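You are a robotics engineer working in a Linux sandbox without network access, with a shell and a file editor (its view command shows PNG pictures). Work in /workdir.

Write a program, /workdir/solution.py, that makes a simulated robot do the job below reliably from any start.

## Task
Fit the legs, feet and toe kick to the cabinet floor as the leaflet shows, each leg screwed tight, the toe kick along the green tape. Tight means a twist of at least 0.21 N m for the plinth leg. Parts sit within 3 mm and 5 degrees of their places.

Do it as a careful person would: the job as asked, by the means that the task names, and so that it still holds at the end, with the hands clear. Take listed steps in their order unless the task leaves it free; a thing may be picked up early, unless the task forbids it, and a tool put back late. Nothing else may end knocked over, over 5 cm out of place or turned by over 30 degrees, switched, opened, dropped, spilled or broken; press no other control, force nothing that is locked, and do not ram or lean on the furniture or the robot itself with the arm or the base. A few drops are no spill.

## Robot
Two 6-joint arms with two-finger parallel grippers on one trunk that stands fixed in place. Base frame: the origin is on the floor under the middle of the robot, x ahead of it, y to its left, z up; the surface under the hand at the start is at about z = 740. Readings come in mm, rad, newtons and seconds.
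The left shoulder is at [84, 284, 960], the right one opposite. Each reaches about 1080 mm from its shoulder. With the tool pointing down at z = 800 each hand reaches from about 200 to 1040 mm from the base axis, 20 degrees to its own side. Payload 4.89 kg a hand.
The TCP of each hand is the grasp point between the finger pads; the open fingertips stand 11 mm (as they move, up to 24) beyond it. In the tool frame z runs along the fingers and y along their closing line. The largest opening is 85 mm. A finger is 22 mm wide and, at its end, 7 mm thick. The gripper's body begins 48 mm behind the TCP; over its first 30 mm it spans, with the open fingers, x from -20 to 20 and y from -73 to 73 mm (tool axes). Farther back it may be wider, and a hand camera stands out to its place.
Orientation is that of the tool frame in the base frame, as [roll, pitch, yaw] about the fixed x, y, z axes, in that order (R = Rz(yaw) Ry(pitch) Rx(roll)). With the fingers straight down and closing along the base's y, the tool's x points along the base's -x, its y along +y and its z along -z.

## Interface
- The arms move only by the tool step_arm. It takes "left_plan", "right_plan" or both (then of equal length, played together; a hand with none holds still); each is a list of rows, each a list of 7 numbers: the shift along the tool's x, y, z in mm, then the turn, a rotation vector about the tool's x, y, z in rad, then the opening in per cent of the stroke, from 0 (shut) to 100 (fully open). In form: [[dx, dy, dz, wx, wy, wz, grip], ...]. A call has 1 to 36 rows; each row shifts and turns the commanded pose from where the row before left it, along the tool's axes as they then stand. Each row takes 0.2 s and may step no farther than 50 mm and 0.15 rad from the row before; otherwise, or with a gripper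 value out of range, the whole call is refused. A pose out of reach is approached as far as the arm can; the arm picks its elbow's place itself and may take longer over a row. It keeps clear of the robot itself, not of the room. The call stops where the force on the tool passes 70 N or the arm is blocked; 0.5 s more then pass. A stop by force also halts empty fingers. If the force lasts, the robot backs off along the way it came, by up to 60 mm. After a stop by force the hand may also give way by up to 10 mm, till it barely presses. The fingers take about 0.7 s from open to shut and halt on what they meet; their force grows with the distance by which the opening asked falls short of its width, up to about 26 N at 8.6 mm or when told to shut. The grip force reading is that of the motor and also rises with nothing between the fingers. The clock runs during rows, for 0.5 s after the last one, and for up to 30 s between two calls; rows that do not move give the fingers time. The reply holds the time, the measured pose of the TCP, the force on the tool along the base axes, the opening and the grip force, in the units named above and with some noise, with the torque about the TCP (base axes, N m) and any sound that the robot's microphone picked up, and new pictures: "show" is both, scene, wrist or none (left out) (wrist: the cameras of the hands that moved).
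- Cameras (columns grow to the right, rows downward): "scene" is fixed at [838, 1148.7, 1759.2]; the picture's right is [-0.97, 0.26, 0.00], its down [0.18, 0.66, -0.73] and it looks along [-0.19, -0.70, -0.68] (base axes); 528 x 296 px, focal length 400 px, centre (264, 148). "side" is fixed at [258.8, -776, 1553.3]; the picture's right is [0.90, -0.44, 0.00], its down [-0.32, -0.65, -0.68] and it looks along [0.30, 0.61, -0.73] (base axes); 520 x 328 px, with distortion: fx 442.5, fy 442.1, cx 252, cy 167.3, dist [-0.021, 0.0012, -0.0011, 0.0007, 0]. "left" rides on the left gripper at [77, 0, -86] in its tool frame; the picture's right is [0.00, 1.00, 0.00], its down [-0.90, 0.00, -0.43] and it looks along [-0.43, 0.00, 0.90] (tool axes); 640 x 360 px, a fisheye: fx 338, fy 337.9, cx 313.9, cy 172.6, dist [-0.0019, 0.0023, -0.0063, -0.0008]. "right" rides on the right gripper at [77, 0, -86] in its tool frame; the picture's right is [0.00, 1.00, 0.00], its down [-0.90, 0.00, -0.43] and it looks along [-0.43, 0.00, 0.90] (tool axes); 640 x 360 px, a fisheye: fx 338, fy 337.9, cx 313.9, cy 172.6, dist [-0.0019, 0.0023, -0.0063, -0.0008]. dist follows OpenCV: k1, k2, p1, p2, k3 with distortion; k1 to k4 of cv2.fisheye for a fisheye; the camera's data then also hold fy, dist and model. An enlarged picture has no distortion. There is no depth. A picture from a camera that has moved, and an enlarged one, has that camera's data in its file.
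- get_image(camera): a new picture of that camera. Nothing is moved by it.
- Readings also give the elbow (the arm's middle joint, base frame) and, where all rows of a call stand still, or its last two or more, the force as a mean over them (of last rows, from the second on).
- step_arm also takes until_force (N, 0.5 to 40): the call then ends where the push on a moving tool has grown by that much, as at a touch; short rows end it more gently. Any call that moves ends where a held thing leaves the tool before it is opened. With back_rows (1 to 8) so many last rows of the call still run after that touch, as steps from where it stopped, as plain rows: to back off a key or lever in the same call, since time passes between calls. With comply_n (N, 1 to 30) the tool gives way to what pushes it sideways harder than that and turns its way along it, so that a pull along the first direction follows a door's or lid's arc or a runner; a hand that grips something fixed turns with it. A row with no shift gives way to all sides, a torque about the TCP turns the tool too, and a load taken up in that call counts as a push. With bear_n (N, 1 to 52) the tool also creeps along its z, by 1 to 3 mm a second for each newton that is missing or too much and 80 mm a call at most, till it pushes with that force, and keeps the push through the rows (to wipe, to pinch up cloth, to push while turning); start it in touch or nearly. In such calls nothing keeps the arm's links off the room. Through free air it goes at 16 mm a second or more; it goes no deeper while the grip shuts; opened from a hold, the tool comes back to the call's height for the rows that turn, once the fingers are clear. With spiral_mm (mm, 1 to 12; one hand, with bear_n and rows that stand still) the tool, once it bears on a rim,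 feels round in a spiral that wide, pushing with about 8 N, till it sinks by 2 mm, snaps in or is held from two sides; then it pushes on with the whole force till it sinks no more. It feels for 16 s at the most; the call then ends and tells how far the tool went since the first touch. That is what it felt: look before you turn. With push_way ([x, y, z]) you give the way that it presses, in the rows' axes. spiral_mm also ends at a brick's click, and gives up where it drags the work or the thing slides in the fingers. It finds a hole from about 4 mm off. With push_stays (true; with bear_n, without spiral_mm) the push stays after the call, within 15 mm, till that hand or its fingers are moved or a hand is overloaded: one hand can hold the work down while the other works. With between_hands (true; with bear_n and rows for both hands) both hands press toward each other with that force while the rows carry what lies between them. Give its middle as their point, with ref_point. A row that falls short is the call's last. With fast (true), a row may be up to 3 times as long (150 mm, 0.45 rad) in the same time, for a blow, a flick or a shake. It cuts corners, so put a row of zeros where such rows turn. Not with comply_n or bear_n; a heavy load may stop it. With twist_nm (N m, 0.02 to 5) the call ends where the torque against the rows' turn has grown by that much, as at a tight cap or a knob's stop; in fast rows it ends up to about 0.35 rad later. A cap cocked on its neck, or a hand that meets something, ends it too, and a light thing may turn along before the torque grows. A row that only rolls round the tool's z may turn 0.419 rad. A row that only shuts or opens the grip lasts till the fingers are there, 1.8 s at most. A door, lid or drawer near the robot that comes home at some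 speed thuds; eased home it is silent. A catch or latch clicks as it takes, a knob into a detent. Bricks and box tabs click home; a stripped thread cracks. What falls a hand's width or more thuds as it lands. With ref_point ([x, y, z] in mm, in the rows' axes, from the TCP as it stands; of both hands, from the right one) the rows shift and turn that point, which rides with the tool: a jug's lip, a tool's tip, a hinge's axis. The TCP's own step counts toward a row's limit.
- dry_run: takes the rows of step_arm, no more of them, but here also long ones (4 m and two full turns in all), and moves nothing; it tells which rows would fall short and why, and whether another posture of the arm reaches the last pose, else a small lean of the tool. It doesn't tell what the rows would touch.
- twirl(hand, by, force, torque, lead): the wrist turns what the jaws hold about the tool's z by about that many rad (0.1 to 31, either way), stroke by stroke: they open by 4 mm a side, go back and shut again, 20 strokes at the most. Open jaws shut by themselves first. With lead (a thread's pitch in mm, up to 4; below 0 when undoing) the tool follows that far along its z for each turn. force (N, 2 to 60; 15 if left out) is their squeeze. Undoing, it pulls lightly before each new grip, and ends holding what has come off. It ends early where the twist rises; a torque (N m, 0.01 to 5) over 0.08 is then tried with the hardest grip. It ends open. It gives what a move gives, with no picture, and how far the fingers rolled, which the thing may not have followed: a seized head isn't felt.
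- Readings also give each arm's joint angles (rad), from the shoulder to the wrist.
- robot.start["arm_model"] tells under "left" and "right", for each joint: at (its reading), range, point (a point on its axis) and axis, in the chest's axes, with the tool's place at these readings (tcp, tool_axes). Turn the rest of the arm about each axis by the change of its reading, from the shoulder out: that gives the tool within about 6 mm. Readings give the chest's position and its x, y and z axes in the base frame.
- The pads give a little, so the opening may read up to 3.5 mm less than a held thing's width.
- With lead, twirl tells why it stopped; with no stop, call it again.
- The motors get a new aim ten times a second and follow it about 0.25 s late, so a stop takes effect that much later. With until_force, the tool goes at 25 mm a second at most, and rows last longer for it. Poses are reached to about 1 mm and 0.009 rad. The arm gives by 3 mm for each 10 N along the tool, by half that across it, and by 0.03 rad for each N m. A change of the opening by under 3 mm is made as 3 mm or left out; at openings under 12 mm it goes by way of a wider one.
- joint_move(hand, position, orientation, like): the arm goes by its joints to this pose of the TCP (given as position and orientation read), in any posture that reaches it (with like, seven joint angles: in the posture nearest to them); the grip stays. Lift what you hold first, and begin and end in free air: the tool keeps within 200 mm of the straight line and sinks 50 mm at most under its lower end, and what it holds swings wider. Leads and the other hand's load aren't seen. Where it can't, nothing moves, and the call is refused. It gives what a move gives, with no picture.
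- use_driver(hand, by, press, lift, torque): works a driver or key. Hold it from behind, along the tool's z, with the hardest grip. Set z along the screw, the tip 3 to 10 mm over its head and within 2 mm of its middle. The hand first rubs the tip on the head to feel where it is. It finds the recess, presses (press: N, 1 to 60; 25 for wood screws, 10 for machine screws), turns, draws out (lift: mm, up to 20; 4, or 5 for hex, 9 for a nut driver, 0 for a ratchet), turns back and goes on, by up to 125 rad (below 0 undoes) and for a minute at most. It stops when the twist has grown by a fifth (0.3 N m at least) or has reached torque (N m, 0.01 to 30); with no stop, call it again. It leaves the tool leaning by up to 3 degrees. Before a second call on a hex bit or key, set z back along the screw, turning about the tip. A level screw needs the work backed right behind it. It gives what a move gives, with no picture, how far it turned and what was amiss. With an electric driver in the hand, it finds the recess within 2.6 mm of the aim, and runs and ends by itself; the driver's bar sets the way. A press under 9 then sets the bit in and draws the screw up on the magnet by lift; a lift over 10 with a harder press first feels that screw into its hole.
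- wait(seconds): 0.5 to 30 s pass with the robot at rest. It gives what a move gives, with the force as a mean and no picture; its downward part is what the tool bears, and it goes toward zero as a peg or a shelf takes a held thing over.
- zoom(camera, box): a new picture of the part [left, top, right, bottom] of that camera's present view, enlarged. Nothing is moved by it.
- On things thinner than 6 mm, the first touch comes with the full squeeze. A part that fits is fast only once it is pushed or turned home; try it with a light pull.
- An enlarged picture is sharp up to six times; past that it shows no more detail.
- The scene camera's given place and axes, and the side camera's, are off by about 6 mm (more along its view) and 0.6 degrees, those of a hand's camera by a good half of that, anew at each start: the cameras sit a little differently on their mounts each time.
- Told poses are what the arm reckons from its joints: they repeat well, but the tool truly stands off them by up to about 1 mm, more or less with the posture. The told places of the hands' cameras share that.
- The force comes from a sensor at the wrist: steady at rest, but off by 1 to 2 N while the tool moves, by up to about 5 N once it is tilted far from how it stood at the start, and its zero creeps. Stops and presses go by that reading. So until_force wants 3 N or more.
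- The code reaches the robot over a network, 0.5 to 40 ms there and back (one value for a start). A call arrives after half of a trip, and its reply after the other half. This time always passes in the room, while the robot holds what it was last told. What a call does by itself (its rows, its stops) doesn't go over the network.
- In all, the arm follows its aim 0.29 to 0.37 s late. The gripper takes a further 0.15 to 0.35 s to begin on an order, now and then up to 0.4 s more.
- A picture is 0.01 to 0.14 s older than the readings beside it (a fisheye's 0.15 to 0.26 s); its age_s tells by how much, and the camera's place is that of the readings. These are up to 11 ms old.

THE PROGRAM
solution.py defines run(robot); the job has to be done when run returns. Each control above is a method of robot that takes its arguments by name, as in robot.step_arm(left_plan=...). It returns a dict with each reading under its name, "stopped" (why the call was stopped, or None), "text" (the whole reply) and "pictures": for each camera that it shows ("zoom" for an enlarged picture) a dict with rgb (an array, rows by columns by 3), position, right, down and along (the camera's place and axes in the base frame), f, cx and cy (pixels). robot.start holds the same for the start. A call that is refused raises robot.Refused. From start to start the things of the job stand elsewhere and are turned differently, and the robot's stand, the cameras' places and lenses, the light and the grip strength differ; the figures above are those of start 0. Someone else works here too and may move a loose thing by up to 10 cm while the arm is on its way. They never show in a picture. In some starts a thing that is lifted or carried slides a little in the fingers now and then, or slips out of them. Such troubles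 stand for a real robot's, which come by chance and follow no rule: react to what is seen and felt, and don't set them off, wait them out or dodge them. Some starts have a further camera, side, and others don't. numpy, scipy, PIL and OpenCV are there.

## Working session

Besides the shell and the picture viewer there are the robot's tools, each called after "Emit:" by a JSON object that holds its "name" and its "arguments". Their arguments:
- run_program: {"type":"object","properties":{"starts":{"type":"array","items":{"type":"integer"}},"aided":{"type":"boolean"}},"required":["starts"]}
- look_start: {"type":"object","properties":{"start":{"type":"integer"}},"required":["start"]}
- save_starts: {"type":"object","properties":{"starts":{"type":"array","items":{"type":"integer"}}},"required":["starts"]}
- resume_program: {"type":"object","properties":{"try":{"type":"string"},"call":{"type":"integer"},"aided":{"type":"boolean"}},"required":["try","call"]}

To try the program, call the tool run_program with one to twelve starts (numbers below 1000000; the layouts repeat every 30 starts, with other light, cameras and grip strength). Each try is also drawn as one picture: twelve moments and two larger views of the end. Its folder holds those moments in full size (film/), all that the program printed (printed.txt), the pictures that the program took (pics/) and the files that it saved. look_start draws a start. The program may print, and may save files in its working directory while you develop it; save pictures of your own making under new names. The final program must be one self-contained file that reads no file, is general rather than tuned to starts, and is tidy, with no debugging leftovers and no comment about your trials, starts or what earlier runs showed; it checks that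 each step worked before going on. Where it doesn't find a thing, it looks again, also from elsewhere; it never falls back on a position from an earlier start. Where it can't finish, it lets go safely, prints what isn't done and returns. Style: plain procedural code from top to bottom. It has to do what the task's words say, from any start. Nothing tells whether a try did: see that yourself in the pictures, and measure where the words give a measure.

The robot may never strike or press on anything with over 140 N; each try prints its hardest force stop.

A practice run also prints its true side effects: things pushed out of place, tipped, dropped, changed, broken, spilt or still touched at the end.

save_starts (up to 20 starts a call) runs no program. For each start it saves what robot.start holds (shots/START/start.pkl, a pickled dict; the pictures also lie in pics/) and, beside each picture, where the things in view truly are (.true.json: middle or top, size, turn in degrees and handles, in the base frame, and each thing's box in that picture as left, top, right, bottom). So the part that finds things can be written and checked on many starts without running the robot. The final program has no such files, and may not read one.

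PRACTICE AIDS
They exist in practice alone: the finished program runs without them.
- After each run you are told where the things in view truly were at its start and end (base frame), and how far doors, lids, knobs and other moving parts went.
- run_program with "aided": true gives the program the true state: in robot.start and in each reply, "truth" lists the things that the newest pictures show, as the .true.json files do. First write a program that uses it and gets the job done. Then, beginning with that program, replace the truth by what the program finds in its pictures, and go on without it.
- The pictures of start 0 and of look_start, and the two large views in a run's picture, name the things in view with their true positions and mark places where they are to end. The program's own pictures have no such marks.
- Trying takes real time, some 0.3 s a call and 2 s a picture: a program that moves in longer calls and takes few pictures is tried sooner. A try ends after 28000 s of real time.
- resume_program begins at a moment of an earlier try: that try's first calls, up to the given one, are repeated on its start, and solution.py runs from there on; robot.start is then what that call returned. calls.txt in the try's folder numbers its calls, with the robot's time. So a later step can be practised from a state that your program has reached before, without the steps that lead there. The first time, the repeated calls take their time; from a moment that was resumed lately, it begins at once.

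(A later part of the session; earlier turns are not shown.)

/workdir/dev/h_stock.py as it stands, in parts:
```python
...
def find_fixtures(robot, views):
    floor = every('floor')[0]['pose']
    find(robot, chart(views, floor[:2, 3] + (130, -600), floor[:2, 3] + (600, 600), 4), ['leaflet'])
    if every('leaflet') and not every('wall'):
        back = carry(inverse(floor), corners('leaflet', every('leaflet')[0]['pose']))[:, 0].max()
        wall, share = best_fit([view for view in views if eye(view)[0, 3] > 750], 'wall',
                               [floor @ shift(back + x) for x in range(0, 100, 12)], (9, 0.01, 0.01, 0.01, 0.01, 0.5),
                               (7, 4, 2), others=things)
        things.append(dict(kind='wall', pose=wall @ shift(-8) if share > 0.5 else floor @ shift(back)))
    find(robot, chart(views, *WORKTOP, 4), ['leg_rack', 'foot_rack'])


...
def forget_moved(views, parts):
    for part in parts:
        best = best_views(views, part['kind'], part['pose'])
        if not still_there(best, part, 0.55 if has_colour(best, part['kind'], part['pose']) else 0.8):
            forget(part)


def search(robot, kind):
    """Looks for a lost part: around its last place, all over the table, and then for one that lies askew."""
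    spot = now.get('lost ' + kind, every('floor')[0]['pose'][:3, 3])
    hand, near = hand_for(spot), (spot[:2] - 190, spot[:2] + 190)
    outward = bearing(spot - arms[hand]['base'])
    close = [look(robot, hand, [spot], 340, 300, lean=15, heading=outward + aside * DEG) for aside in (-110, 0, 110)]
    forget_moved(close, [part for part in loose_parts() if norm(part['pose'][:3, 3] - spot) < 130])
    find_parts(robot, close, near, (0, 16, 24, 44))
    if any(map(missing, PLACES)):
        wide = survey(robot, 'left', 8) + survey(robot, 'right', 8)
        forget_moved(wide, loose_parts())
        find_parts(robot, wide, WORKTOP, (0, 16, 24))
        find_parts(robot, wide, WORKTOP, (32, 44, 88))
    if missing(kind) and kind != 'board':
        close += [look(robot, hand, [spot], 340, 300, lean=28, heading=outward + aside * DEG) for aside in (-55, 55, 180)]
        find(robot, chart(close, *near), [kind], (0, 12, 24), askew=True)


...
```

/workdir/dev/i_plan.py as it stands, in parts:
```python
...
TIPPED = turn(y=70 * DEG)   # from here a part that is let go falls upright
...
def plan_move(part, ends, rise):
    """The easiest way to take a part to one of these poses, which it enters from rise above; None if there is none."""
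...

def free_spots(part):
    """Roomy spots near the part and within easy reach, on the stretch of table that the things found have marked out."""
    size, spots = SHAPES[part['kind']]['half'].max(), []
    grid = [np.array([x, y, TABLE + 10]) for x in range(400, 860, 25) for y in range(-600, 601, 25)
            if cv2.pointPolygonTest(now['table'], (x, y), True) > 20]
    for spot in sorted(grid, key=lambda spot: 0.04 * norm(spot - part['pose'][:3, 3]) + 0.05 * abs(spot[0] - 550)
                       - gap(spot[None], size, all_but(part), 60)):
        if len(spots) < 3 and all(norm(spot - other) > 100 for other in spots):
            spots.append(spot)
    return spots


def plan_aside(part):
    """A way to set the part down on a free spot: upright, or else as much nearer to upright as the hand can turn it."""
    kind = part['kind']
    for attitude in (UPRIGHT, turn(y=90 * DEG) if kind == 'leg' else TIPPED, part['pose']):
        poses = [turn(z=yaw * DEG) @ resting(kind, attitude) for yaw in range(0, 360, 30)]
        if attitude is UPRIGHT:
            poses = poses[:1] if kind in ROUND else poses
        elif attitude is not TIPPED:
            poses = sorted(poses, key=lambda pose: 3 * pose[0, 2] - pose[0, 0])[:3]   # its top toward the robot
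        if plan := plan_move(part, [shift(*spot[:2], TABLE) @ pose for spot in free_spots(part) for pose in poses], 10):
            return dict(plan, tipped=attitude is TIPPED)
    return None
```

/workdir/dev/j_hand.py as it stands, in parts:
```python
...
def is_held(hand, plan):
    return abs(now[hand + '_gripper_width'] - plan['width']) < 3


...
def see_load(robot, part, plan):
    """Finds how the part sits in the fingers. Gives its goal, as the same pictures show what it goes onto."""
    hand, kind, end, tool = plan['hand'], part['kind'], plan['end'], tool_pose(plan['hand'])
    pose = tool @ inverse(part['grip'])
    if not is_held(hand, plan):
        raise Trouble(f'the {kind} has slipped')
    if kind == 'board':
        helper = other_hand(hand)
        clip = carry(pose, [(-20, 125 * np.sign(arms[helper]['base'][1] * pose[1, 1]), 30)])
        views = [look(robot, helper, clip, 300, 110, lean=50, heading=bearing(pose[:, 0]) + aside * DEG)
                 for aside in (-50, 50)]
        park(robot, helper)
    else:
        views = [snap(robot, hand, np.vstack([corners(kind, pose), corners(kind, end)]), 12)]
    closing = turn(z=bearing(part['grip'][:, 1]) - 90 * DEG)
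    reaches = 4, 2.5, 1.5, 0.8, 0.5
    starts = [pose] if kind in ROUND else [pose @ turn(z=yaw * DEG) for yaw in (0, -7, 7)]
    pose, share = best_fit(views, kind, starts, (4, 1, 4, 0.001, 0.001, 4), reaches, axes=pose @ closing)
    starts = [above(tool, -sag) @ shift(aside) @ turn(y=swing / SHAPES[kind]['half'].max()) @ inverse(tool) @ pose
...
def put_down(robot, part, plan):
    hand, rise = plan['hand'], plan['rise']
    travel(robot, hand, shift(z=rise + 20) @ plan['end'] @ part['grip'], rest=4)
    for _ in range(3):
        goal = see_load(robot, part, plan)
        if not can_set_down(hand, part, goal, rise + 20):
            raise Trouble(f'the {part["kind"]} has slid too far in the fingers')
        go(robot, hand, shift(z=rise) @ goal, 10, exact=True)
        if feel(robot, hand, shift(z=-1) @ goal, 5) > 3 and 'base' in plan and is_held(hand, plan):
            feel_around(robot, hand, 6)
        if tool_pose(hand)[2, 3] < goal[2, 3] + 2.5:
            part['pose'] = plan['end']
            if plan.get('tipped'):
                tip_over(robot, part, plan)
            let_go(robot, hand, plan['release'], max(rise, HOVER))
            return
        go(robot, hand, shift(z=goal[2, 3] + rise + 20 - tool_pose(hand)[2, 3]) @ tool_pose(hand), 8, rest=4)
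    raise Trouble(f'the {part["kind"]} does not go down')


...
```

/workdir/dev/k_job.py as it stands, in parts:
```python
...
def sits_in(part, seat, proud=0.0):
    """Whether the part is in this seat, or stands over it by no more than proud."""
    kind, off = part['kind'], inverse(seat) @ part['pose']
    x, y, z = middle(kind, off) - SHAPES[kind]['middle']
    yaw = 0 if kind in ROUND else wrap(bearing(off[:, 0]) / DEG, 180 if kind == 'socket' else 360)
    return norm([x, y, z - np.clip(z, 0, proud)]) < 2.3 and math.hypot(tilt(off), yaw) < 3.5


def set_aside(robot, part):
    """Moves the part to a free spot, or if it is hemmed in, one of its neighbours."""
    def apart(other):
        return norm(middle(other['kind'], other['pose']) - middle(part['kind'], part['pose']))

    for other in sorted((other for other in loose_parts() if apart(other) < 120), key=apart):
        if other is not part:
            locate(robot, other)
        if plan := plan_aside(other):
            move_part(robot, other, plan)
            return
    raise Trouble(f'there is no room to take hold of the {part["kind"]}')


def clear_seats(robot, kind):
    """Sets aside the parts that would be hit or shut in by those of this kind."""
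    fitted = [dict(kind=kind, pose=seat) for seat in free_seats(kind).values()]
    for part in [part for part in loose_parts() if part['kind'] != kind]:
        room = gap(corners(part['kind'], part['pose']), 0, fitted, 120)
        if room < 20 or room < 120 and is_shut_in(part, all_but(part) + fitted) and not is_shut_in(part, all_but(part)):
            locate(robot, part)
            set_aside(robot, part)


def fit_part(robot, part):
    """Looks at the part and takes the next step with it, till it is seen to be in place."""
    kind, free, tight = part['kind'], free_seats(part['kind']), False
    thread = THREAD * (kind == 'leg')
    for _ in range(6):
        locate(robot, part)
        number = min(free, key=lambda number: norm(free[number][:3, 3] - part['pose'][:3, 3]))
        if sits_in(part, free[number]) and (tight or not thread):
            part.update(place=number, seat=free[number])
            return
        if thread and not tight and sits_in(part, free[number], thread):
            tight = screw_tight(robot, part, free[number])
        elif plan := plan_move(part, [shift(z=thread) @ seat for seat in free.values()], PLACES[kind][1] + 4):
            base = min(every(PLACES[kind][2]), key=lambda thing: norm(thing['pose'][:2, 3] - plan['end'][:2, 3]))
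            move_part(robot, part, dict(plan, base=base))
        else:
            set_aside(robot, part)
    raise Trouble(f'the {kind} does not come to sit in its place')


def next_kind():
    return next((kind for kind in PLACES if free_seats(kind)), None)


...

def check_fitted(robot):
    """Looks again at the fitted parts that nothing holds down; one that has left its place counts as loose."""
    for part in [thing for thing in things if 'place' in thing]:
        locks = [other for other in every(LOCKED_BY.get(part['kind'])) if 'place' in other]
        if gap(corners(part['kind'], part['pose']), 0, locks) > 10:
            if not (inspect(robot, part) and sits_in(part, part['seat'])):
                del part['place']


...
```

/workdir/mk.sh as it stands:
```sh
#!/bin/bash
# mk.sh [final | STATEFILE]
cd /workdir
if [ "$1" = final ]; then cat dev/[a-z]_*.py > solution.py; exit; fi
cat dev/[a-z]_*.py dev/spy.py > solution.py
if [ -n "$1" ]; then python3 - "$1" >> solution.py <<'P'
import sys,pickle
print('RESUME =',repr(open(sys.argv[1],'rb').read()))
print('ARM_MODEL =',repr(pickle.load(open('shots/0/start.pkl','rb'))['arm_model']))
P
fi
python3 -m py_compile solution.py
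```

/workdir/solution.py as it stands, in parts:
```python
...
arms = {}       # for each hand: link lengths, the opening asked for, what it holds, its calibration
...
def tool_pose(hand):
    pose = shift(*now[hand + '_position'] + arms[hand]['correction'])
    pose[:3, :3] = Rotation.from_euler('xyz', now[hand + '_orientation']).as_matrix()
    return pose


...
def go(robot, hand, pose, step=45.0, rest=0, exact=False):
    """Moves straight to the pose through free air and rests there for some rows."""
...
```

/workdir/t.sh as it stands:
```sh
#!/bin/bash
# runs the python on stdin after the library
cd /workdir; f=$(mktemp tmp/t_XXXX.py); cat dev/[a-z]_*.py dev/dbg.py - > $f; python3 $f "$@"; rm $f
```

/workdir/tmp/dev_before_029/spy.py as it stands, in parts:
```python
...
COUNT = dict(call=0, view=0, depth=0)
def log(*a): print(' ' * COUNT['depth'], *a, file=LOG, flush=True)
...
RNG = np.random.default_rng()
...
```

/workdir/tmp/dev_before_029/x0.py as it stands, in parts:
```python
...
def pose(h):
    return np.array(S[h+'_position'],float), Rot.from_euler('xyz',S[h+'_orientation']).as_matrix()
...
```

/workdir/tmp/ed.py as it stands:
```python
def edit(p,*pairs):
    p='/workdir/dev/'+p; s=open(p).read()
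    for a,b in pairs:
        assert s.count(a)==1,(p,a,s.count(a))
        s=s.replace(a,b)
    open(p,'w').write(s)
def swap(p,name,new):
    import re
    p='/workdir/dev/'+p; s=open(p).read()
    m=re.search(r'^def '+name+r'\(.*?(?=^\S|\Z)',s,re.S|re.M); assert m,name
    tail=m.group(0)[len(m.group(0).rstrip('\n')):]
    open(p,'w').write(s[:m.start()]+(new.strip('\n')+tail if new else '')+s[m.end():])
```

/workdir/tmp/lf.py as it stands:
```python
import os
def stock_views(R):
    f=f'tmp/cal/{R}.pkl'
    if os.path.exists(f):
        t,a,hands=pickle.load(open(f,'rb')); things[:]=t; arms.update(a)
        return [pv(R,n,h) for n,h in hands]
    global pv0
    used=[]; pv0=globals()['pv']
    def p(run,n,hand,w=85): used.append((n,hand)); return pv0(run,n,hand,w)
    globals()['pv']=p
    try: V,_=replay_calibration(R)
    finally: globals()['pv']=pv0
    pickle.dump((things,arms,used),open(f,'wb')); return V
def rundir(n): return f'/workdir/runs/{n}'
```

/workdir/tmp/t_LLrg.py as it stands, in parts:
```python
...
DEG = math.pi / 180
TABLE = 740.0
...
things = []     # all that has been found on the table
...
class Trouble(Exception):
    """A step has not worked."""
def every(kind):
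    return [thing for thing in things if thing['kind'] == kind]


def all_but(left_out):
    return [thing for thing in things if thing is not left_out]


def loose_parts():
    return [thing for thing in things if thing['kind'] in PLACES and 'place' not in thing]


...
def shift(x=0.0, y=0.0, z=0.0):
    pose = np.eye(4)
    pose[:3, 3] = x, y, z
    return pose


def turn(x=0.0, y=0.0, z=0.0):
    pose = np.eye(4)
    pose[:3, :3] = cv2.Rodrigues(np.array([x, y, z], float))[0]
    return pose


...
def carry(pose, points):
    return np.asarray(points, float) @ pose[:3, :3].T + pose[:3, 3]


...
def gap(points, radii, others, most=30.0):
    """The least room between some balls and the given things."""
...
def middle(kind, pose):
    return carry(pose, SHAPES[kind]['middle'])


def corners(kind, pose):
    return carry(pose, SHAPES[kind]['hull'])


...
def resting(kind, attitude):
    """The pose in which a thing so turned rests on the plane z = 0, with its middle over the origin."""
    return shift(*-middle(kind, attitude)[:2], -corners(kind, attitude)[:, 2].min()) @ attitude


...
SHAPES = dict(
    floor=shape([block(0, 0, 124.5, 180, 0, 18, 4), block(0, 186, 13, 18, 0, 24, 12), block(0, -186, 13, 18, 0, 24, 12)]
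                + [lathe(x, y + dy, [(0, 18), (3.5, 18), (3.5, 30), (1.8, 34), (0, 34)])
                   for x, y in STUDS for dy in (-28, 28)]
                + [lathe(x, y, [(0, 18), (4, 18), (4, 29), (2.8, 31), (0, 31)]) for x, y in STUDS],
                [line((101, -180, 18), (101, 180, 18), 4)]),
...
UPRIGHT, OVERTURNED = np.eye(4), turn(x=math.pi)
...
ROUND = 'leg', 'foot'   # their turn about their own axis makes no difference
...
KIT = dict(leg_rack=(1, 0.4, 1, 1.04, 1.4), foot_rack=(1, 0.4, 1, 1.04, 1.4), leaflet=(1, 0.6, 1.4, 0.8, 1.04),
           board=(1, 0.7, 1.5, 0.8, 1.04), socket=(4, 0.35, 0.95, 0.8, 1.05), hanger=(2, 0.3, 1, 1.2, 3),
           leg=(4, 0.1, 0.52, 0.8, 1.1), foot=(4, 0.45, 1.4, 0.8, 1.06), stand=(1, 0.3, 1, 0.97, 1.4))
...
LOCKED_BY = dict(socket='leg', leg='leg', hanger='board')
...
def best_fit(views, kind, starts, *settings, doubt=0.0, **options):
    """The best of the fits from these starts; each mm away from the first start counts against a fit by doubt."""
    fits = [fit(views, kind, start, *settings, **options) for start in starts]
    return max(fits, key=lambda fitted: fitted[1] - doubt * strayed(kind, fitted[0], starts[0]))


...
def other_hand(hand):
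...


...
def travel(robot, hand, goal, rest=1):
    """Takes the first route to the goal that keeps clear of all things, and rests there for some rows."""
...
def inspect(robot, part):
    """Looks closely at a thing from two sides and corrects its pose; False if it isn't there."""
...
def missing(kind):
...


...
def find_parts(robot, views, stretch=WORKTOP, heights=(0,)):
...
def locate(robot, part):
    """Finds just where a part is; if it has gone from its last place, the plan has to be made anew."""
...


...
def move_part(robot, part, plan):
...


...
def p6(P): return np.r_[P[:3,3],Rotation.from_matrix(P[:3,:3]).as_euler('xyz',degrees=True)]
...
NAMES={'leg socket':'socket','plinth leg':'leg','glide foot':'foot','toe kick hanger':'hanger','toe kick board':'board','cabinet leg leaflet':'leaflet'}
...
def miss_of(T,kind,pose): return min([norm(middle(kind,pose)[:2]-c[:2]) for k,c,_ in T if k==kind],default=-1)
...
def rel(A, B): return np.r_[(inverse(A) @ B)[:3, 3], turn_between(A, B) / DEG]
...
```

```bash
cd /workdir && export OMP_NUM_THREADS=1; PYTHONPATH=tmp python3 - <<'E'
from ed import *
edit('i_plan.py',
("(x, y), True) > 20]","(x, y), True) > 0.6 * size]"))
swap('i_plan.py','plan_aside','''def plan_aside(part):
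    """A way to set the part down on a free spot: upright, or else as much nearer to upright as the hand can turn it."""
    kind, spots = part['kind'], free_spots(part)
    halfway = dict(board=[], leg=[turn(y=90 * DEG)]).get(kind, [TIPPED])
    for attitude in (UPRIGHT, *halfway, part['pose']):
        poses = [turn(z=yaw * DEG) @ resting(kind, attitude) for yaw in range(0, 360, 30)]
        if attitude is UPRIGHT:
            poses = poses[:1] if kind in ROUND else poses
        elif attitude is not TIPPED:
            poses = sorted(poses, key=lambda pose: 3 * pose[0, 2] - pose[0, 0])[:3]   # its top toward the robot
        ends = [shift(*spot[:2], TABLE) @ pose for spot in spots for pose in poses]
        ends = [end for end in ends if gap(carry(end, SHAPES[kind]['edges'][:, :3]), 0, all_but(part)) > 15]
        if ends and (plan := plan_move(part, ends, 10)):
            return dict(plan, tipped=attitude is TIPPED)
    return None
''')
edit('j_hand.py',
('''    if kind == 'board':
        helper = other_hand(hand)
''','''    if kind == 'board':
        if 'base' not in plan:
            return end @ part['grip']
        helper = other_hand(hand)
'''),
('''    hand, rise = plan['hand'], plan['rise']
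    travel(robot, hand, shift(z=rise + 20)''','''    hand, rise = plan['hand'], plan['rise']
    may_circle = 'base' in plan and part['kind'] != 'board'   # the board's pins would swing the hangers
    travel(robot, hand, shift(z=rise + 20)'''),
("> 3 and 'base' in plan and is_held(hand, plan):","> 3 and may_circle and is_held(hand, plan):"),
("< goal[2, 3] + 2.5:","< goal[2, 3] + (2.5 if 'base' in plan else 8):"))
swap('k_job.py','check_fitted','')
edit('k_job.py',
('''def fit_part(robot, part):''','''def is_held_down(part):
    locks = [other for other in every(LOCKED_BY.get(part['kind'])) if 'place' in other]
    return gap(corners(part['kind'], part['pose']), 0, locks) < 10


def check_fitted(robot):
    """Looks again at the fitted parts that nothing holds down; one that has left its place counts as loose."""
    strays = [part for part in things if 'place' in part and not is_held_down(part)
              and not (inspect(robot, part) and sits_in(part, part['seat']))]
    for part in strays:
        del part['place']
    if strays:
        raise Trouble(f'a {strays[0]["kind"]} has left its place')


def fit_part(robot, part):'''),
('''        locate(robot, part)
        number = min(''','''        locate(robot, part)
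        if kind == 'board' and 'tried' in part:   # a pin may have pushed its hanger aside
            check_fitted(robot)
        number = min('''),
('''    check_fitted(robot)
    if next_kind():
        raise Trouble(f'a {next_kind()} has left its place')
''','''    check_fitted(robot)
'''))
E
sed -n '45,150p' dev/k_job.py; cat tmp/o1.txt tmp/o2.txt
```

```text
            set_aside(robot, part)


def is_held_down(part):
    locks = [other for other in every(LOCKED_BY.get(part['kind'])) if 'place' in other]
    return gap(corners(part['kind'], part['pose']), 0, locks) < 10


def check_fitted(robot):
    """Looks again at the fitted parts that nothing holds down; one that has left its place counts as loose."""
    strays = [part for part in things if 'place' in part and not is_held_down(part)
              and not (inspect(robot, part) and sits_in(part, part['seat']))]
    for part in strays:
        del part['place']
    if strays:
        raise Trouble(f'a {strays[0]["kind"]} has left its place')


def fit_part(robot, part):
    """Looks at the part and takes the next step with it, till it is seen to be in place."""
    kind, free, tight = part['kind'], free_seats(part['kind']), False
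    thread = THREAD * (kind == 'leg')
    for _ in range(6):
        locate(robot, part)
        if kind == 'board' and 'tried' in part:   # a pin may have pushed its hanger aside
            check_fitted(robot)
        number = min(free, key=lambda number: norm(free[number][:3, 3] - part['pose'][:3, 3]))
        if sits_in(part, free[number]) and (tight or not thread):
            part.update(place=number, seat=free[number])
            return
        if thread and not tight and sits_in(part, free[number], thread):
            tight = screw_tight(robot, part, free[number])
        elif plan := plan_move(part, [shift(z=thread) @ seat for seat in free.values()], PLACES[kind][1] + 4):
            base = min(every(PLACES[kind][2]), key=lambda thing: norm(thing['pose'][:2, 3] - plan['end'][:2, 3]))
            move_part(robot, part, dict(plan, base=base))
        else:
            set_aside(robot, part)
    raise Trouble(f'the {kind} does not come to sit in its place')


def next_kind():
    return next((kind for kind in PLACES if free_seats(kind)), None)


def fit_next(robot, kind):
    """Fits one part of this kind; if that fails, another one has its turn first."""
    clear_seats(robot, kind)
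    parts = [part for part in loose_parts() if part['kind'] == kind]
    if not parts:
        search(robot, kind)
        raise Trouble(f'a {kind} was missing')
    things[:] = all_but(parts[0]) + parts[:1]
    fit_part(robot, parts[0])


def unfitted():
    return {kind: KIT[kind][0] - sum('place' in part for part in every(kind)) for kind in PLACES}


def assemble(robot):
    """Takes up the job from where it stands, and does the rest of it."""
    if 'table' not in now:
        take_stock(robot)
    if any(arms[hand]['load'] for hand in HANDS):
        empty_hands(robot)
        check_fitted(robot)
    while next_kind():
        fit_next(robot, next_kind())
    check_fitted(robot)


def run(robot):
    note(robot.start)
    for hand in HANDS:
        learn_arm(hand)
    fewest = math.inf
    while len(setbacks) < 12:
        try:
            assemble(robot)
            break
        except (Trouble, robot.Refused) as trouble:
            print(f'Setback: {trouble}.')
            if sum(unfitted().values()) < fewest:
                fewest = sum(unfitted().values())
                setbacks.clear()
            setbacks.append(str(trouble))
    stand_back(robot)
    if any(unfitted().values()):
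        print('Not fitted:', ', '.join(f'{count} x {kind}' for kind, count in unfitted().items() if count))
    else:
        print('All parts are fitted, and the legs are tight.')
019_start121 [972. -38. 873.] [0.62, 0.72, 0.92, 0.7, 0.54]
019_start123 [1025.   11.  873.] [0.56, 0.69, 0.85, 0.7, 0.55]
019_start125 [1022.  -75.  873.] [0.54, 0.67, 0.84, 0.67, 0.52]
020_start127 [-1. -2.] [0.53, 0.7, 0.85, 0.67, 0.53]
020_start129 [-1.  0.] [0.54, 0.67, 0.9, 0.68, 0.55]
020_start131 [953.  18. 873.] [0.53, 0.69, 0.92, 0.68, 0.53]
020_start133 [1057.  -42.  873.] [0.51, 0.7, 0.83, 0.68, 0.53]
020_start151 [969. -36. 873.] [0.58, 0.71, 0.89, 0.69, 0.56]
020_start154 [-0.  0.] [0.5, 0.68, 0.88, 0.7, 0.53]
021_start129 [-1.  0.] [0.54, 0.68, 0.9, 0.69, 0.55]
021_start134 [-2.  1.] [0.53, 0.68, 0.89, 0.69, 0.53]
021_start136 [954. -18. 873.] [0.56, 0.71, 0.89, 0.71, 0.54]
022_start138 [961. -80. 873.] [0.53, 0.69, 0.9, 0.71, 0.52]
022_start140 [1048.   90.  873.] [0.53, 0.64, 0.84, 0.64, 0.5]
022_start142 [-3. -2.] [0.54, 0.69, 0.86, 0.7, 0.53]
022_start144 [1057. -102.  873.] [0.48, 0.66, 0.84, 0.69, 0.59]
024_start146 [-0. -1.] [0.54, 0.69, 0.84, 0.68, 0.51]
024_start148 [927.  97. 873.] [0.58, 0.71, 0.91, 0.72, 0.54]
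024_start182 [1055.  -41.  873.] [0.53, 0.65, 0.78, 0.66, 0.56]
024_start189 [-2.  2.] [0.54, 0.66, 0.89, 0.67, 0.54]
027_start314 [-1.  3.] [0.55, 0.7, 0.9, 0.7, 0.53]
019_start120 [961.  79. 873.] [0.52, 0.68, 0.88, 0.66, 0.49]
019_start122 [1056.  -40.  873.] [0.51, 0.66, 0.77, 0.66, 0.56]
019_start124 [1. 0.] [0.56, 0.71, 0.91, 0.72, 0.56]
020_start126 [917.  97. 873.] [0.54, 0.62, 0.87, 0.7, 0.56]
020_start128 [-2.  1.] [0.51, 0.67, 0.86, 0.68, 0.54]
020_start130 [ 951. -152.  873.] [0.53, 0.67, 0.86, 0.67, 0.53]
020_start132 [1103.   10.  873.] [0.54, 0.66, 0.83, 0.59, 0.51]
020_start134 [-2.  1.] [0.53, 0.68, 0.88, 0.7, 0.54]
020_start152 [1057.  -41.  873.] [0.53, 0.68, 0.83, 0.71, 0.58]
021_start126 [917.  98. 873.] [0.54, 0.62, 0.88, 0.7, 0.54]
021_start132 [1103.   10.  873.] [0.56, 0.66, 0.83, 0.59, 0.46]
021_start135 [-1. -1.] [0.54, 0.69, 0.87, 0.68, 0.54]
021_start137 [-2.  1.] [0.54, 0.69, 0.84, 0.68, 0.52]
022_start139 [-1.  1.] [0.55, 0.68, 0.9, 0.68, 0.57]
022_start141 [1045.  -37.  873.] [0.52, 0.71, 0.88, 0.72, 0.54]
022_start143 [ 1. -3.] [0.57, 0.66, 0.85, 0.65, 0.5]
022_start145 [1021.   24.  873.] [0.54, 0.71, 0.88, 0.7, 0.56]
024_start147 [1044.  -28.  873.] [0.53, 0.66, 0.82, 0.67, 0.5]
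024_start149 [1054.  -70.  873.] [0.53, 0.69, 0.89, 0.71, 0.54]
024_start186 [915. 101. 873.] [0.53, 0.63, 0.92, 0.67, 0.53]
024_start192 [1101.   11.  873.] [0.59, 0.66, 0.87, 0.65, 0.51]
```

```bash
cd /workdir && export OMP_NUM_THREADS=1; PYTHONPATH=tmp python3 - <<'E'
from ed import *
edit('h_stock.py',
('''    if every('leaflet') and not every('wall'):
''','''    for leaflet in every('leaflet'):   # its lines also match whole panels aside
        starts = [leaflet['pose'] @ shift(y=100.5 * panels) for panels in range(-2, 3)]
        leaflet['pose'], _ = best_fit(views, 'leaflet', starts, (5, 5, 0.01, 0.01, 0.01, 8), (12, 4, 2, 1.2))
    if every('leaflet') and not every('wall'):
'''),
('''        forget_moved(wide, loose_parts())
''','''        find_fixtures(robot, wide)
        forget_moved(wide, loose_parts())
'''))
E
sleep 240; tail -n +22 tmp/o1.txt; tail -n +22 tmp/o2.txt
```

```text
027_start316 [952. -20. 873.] [0.51, 0.65, 0.86, 0.69, 0.52]
027_start328 [929.  98. 873.] [0.57, 0.69, 0.86, 0.69, 0.51]
027_start341 [952.  21. 873.] [0.52, 0.67, 0.88, 0.67, 0.51]
028_start315 [ 1. -2.] [0.55, 0.71, 0.85, 0.7, 0.52]
030_start1000 [ 950. -156.  873.] [0.54, 0.69, 0.87, 0.71, 0.57]
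030_start1002 [1101.   10.  873.] [0.58, 0.7, 0.89, 0.66, 0.52]
030_start1004 [-1.  1.] [0.54, 0.67, 0.85, 0.68, 0.52]
030_start1006 [953. -17. 873.] [0.51, 0.68, 0.86, 0.7, 0.53]
027_start315 [ 1. -2.] [0.56, 0.7, 0.86, 0.7, 0.52]
027_start317 [-0.  2.] [0.53, 0.68, 0.85, 0.67, 0.52]
027_start333 [1024.   11.  873.] [0.55, 0.69, 0.83, 0.7, 0.54]
027_start350 [1047.   90.  873.] [0.54, 0.66, 0.84, 0.68, 0.52]
028_start341 [952.  20. 873.] [0.54, 0.68, 0.87, 0.65, 0.49]
030_start1001 [951.  19. 873.] [0.48, 0.63, 0.82, 0.66, 0.51]
030_start1003 [1058.  -41.  873.] [0.49, 0.69, 0.83, 0.68, 0.53]
030_start1005 [  3. -99.] [0.38, 0.54, 0.68, 0.86, 0.65]
030_start1007 [ 1. -2.] [0.53, 0.68, 0.86, 0.7, 0.55]
```

```bash
cd /workdir && export OMP_NUM_THREADS=1; cat tmp/lf.py - > tmp/lf2.py <<'E'
for R in sys.argv[1:]:
    V=stock_views(R); k=int(R.split('start')[1])%30; F=things[0]['pose']; t0=time.time()
    T=[(NAMES[t['name']],np.array(t['centre'],float),t) for t in allt[k]]+[('leg_rack',carry(F,(145,324,6)),{}),('foot_rack',carry(F,(113.5,-307,12)),{}),('stand',carry(F,(50.5,-439,10)),{})]
    I=[]
    def inspect(robot,part):
        ok=0<=miss_of(T,part['kind'],part['pose'])<14; I.append(part['kind'][0]+'-+'[ok]); return ok
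    find_fixtures(None,V); find_parts(None,V)
    off=[(t['kind'],middle(t['kind'],t['pose']).round().tolist(),round(m)) for t in things if (m:=miss_of(T,t['kind'],t['pose']))>7]
    print(R,'missing',{a:missing(a) for a in KIT if missing(a)},'off',off,'wall',round(rel(F,every('wall')[0]['pose'])[0]),''.join(I),round(time.time()-t0),flush=True)
E
sed -i "s/'-+'\[ok\]/'-+'[int(ok)]/" tmp/lf2.py
python3 - <<'E'
s=open('tmp/fz.py').read()
s=s.replace("N=[0]\n","""N=[0]
_put=put_down
def put_down(robot,part,plan):
    _put(robot,part,plan)
    if part['kind']=='board':
        if 'base' not in plan: print('   board aside',plan['hand'],p6(plan['end']).round(),round(plan['cost'],1),round(gap(carry(plan['end'],SHAPES['board']['edges'][:,:3]),0,all_but(part),200)))
        elif not part.get('bumped'):
            part['bumped']=True; h=every('hanger')[rng.integers(2)]; h['pose']=h['pose']@turn(z=rng.choice([-25,25])*DEG)
""")
open('tmp/fz2.py','w').write(s)
E
A="0 1 2 3 4 5 6 7 8 10 11 12 13 14 15 16 17 18 19 20 22 23 24 25 26 28 29"
(./t.sh 11 $A < tmp/fz2.py > tmp/fz1.txt 2>&1 & ./t.sh $(cat tmp/A.txt tmp/B.txt) < tmp/lf2.py > tmp/o1.txt 2>&1; wait); echo done
```

```text
Still running in the background as job /tmp/bash_jobs.1000/fcb7f4d42836 (pid 3840).
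```

```bash
cd /workdir; cat tmp/fz1.txt | sed "s/('the [a-z]* has slid too far[^)]*)/slid/g; s/('a hanger has left[^)]*)/HANGER/g" | cut -c1-330; cat tmp/o1.txt
```

```text
   board aside left [442. 330. 740.   0.   0. 150.] 1.4 29
11 0 picks 21 left 0 spare 0.13 45 s [slid, HANGER]
   board aside right [570. 283. 740.   0.   0. 120.] 1.4 29
11 1 picks 20 left 0 spare 0.08 60 s [slid, HANGER, slid]
   board aside left [634. 350. 740.   0.   0.   0.] 2.4 20
11 2 picks 20 left 0 spare 0.09 45 s [slid, HANGER]
   board aside left [595. 383. 740.   0.   0. 120.] 1.4 45
11 3 picks 20 left 0 spare 0.08 49 s [HANGER, slid]
   board aside right [480. 358. 740.   0.   0.  60.] 1.4 26
11 4 picks 20 left 0 spare 0.1 45 s [slid, slid, HANGER]
   board aside right [595. 283. 740.   0.   0. 120.] 1.4 45
11 5 picks 20 left 0 spare 0.1 40 s [HANGER]
   board aside right [517. 305. 740.   0.   0. 150.] 1.4 25
11 6 picks 18 left 0 spare 0.02 41 s [HANGER]
   board aside right [784. -75. 740.   0.   0.   0.] 1.4 49
11 7 picks 19 left 0 spare 0.1 38 s [slid, HANGER]
   board aside right [784.  25. 740.   0.   0.   0.] 1.4 41
11 8 picks 20 left 0 spare 0.09 42 s [slid, HANGER]
   board aside right [520. 233. 740.   0.   0. 120.] 1.4 29
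11 10 picks 22 left 0 spare 0.1 44 s [slid, slid, slid, slid, HANGER]
11 11 picks 19 left 0 spare 0.02 33 s [slid, HANGER]
   board aside right [608. 280. 740.   0.   0.  30.] 1.4 21
11 12 picks 20 left 0 spare 0.03 33 s [HANGER]
   board aside right [550. 259. 740.   0.   0.  90.] 1.4 34
11 13 picks 20 left 0 spare 0.06 47 s [slid, HANGER]
   board aside right [495. 308. 740.   0.   0. 120.] 1.4 23
11 14 picks 19 left 0 spare 0.05 47 s [HANGER, slid]
   board aside right [480. 208. 740.   0.   0.  60.] 1.4 27
11 15 picks 18 left 0 spare 0.09 35 s [HANGER]
   board aside right [517. 305. 740.   0.   0. 150.] 1.4 26
11 16 picks 19 left 0 spare 0.06 39 s [slid, HANGER]
   board aside right [859. -75. 740.   0.   0.   0.] 1.4 19
11 17 picks 20 left 0 spare 0.06 37 s [HANGER]
   board aside right [434. 200. 740.   0.   0.   0.] 1.4 24
11 18 picks 21 left 0 spare 0.09 40 s [slid, HANGER]
   board aside right [495. 258. 740.   0.   0. 120.] 1.4 23
11 19 picks 20 left 0 spare 0.06 35 s [HANGER]
   board aside left [580. 433. 740.   0.   0.  60.] 1.4 26
11 20 picks 19 left 0 spare 0.08 35 s [slid, HANGER]
   board aside left [784.  75. 740.   0.   0.   0.] 1.4 49
11 22 picks 20 left 0 spare 0.06 42 s [HANGER]
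   board aside right [530. 283. 740.   0.   0.  60.] 1.4 26
11 23 picks 20 left 0 spare 0.08 40 s [slid, HANGER]
11 24 picks 11 left 6 spare 0.03 25 s [HANGER, ('there is no room to take hold of the board', ['assemble', 'fit_next', 'clear_seats', 'set_aside']), ('there is no room to take hold of the board', ['assemble', 'fit_next', 'clear_seats', 'set_aside']), ('there is no room to take hold of the board', ['assemble', 'fit_next', 'clear_
   board aside left [709. 425. 740.   0.   0.   0.] 1.4 21
11 25 picks 21 left 0 spare 0.08 32 s [slid, HANGER]
   board aside left [570. 433. 740.   0.   0. 120.] 1.4 50
11 26 picks 19 left 0 spare 0.08 57 s [HANGER]
11 28 picks 11 left 6 spare 0.12 26 s [HANGER, ('there is no room to take hold of the board', ['assemble', 'fit_next', 'clear_seats', 'set_aside']), ('there is no room to take hold of the board', ['assemble', 'fit_next', 'clear_seats', 'set_aside']), ('there is no room to take hold of the board', ['assemble', 'fit_next', 'clear_
11 29 picks 12 left 6 spare 0.06 42 s [HANGER, ('there is no room to take hold of the board', ['assemble', 'fit_next', 'clear_seats', 'set_aside']), ('there is no room to take hold of the board', ['assemble', 'fit_next', 'clear_seats', 'set_aside']), ('there is no room to take hold of the board', ['assemble', 'fit_next', 'clear_
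019_start121 missing {} off [] wall 496 b+l+l+l+ 64
019_start123 missing {} off [] wall 483 b+l+l+l+ 64
019_start125 missing {} off [] wall 482 b+l+l+l+f+ 70
020_start127 missing {} off [] wall 484 b+l+l+ 62
020_start129 missing {} off [] wall 482 b-b+l+l+l+ 58
020_start131 missing {} off [] wall 483 b+l+l+l+ 71
020_start133 missing {} off [] wall 482 b+l+l+ 60
020_start151 missing {} off [] wall 483 b+l+l+l+ 58
020_start154 missing {} off [] wall 483 b+l+ 56
021_start129 missing {} off [] wall 483 b+l+l+l+ 56
021_start134 missing {} off [] wall 482 l+l+ 71
021_start136 missing {} off [] wall 483 l+l+l+ 70
022_start138 missing {} off [] wall 483 b+l+l+l+ 57
022_start140 missing {} off [] wall 483 b+l+l+ 55
022_start142 missing {} off [] wall 483 l+ 67
022_start144 missing {} off [] wall 482 b+l+l+ 65
024_start146 missing {} off [] wall 483 b+l+l+l+ 57
024_start148 missing {} off [] wall 486 l+l+ 66
024_start182 missing {} off [] wall 482 b+l+l+ 60
024_start189 missing {} off [] wall 483 l+l+l+ 66
027_start314 missing {} off [] wall 482 l+l+ 60
027_start316 missing {} off [] wall 483 l+ 65
027_start328 missing {} off [] wall 488 b+l+l+l+s+ 62
```

```bash
cd /workdir && export OMP_NUM_THREADS=1; PYTHONPATH=tmp python3 - <<'E'
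from ed import *
edit('i_plan.py',
('def free_spots(part):','def free_spots(part, count):'),
('if len(spots) < 3 and','if len(spots) < count and'),
("""    kind, spots = part['kind'], free_spots(part)
""","""    kind = part['kind']
    spots = free_spots(part, 14 if kind == 'board' else 3)
"""))
edit('k_job.py',('''            move_part(robot, other, plan)
            return
    raise Trouble(f'there is no room to take hold of the {part["kind"]}')''','''            move_part(robot, other, plan)
            if other is part:
                return
            break
    raise Trouble(f'there was no room to take hold of the {part["kind"]}')'''))
E
timeout 560 ./t.sh 11 11 24 28 29 24 28 29 9 12 27 2>&1 < tmp/fz2.py | sed "s/('the [a-z]* has slid too far[^)]*)/slid/g; s/('a hanger has left[^)]*)/HANGER/g" | cut -c1-230
```

```text
   board aside right [434. -25. 740.   0.   0.   0.] 1.4 22
11 11 picks 20 left 0 spare 0.1 41 s [HANGER]
11 24 picks 11 left 6 spare 0.1 30 s [HANGER, ('there was no room to take hold of the board', ['assemble', 'fit_next', 'clear_seats', 'set_aside']), ('there was no room to take hold of the board', ['assemble', 'fit_next', 'clear_s
   board aside left [675. 509. 740.   0.   0.  90.] 1.4 22
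11 28 picks 20 left 0 spare 0.11 52 s [slid, HANGER, slid]
   board aside left [734. 300. 740.   0.   0.   0.] 2.4 20
11 29 picks 19 left 0 spare 0.06 62 s [HANGER, slid]
   board aside right [859. -25. 740.   0.   0.   0.] 1.4 20
11 24 picks 20 left 0 spare 0.05 41 s [slid, slid, HANGER]
   board aside left [675. 509. 740.   0.   0.  90.] 1.4 22
11 28 picks 19 left 0 spare 0.07 47 s [slid, HANGER]
   board aside right [859. -75. 740.   0.   0.   0.] 1.4 20
11 29 picks 19 left 0 spare 0.06 62 s [slid, HANGER]
11 9 picks 12 left 5 spare 0.09 20 s [slid, slid, 'r, (0, 16, 24, 44))\n    ~~~~~~~~~~^^^^^^^^^^^^^^^^^^^^^^^^^^^^^^^^^^^^^\n  File "/workdir/tmp/t_euSu.py", line 981, in find_parts\n    find(robot, chart(views, *WORKTOP, 4), [\'b
   board aside right [608. 280. 740.   0.   0.  30.] 1.4 21
11 12 picks 21 left 0 spare 0.03 37 s [HANGER, slid]
11 27 picks 10 left 5 spare 0.11 20 s ['r, (0, 16, 24, 44))\n    ~~~~~~~~~~^^^^^^^^^^^^^^^^^^^^^^^^^^^^^^^^^^^^^\n  File "/workdir/tmp/t_euSu.py", line 981, in find_parts\n    find(robot, chart(views, *WORKTOP, 4), [\'board\'], (*
```

```bash
cd /workdir && export OMP_NUM_THREADS=1; ./mk.sh; cat >> solution.py <<'E'
_feel = feel
def feel(robot, hand, pose, force):
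    load = arms[hand]['load']
    if load and load['kind'] == 'board' and not COUNT.get('bumped'):
        COUNT['bumped'] = 1; log('BUMP')
        far = 13.5 * RNG.choice([-1, 1])
        go(robot, hand, shift(y=far) @ tool_pose(hand), 10, exact=True)
        if _feel(robot, hand, shift(0, far, 4) @ pose, force) < 2: _feel(robot, hand, shift(0, 0, 4) @ pose, force)
    return _feel(robot, hand, pose, force)
E
python3 -m py_compile solution.py
```

```text
(no output)
```

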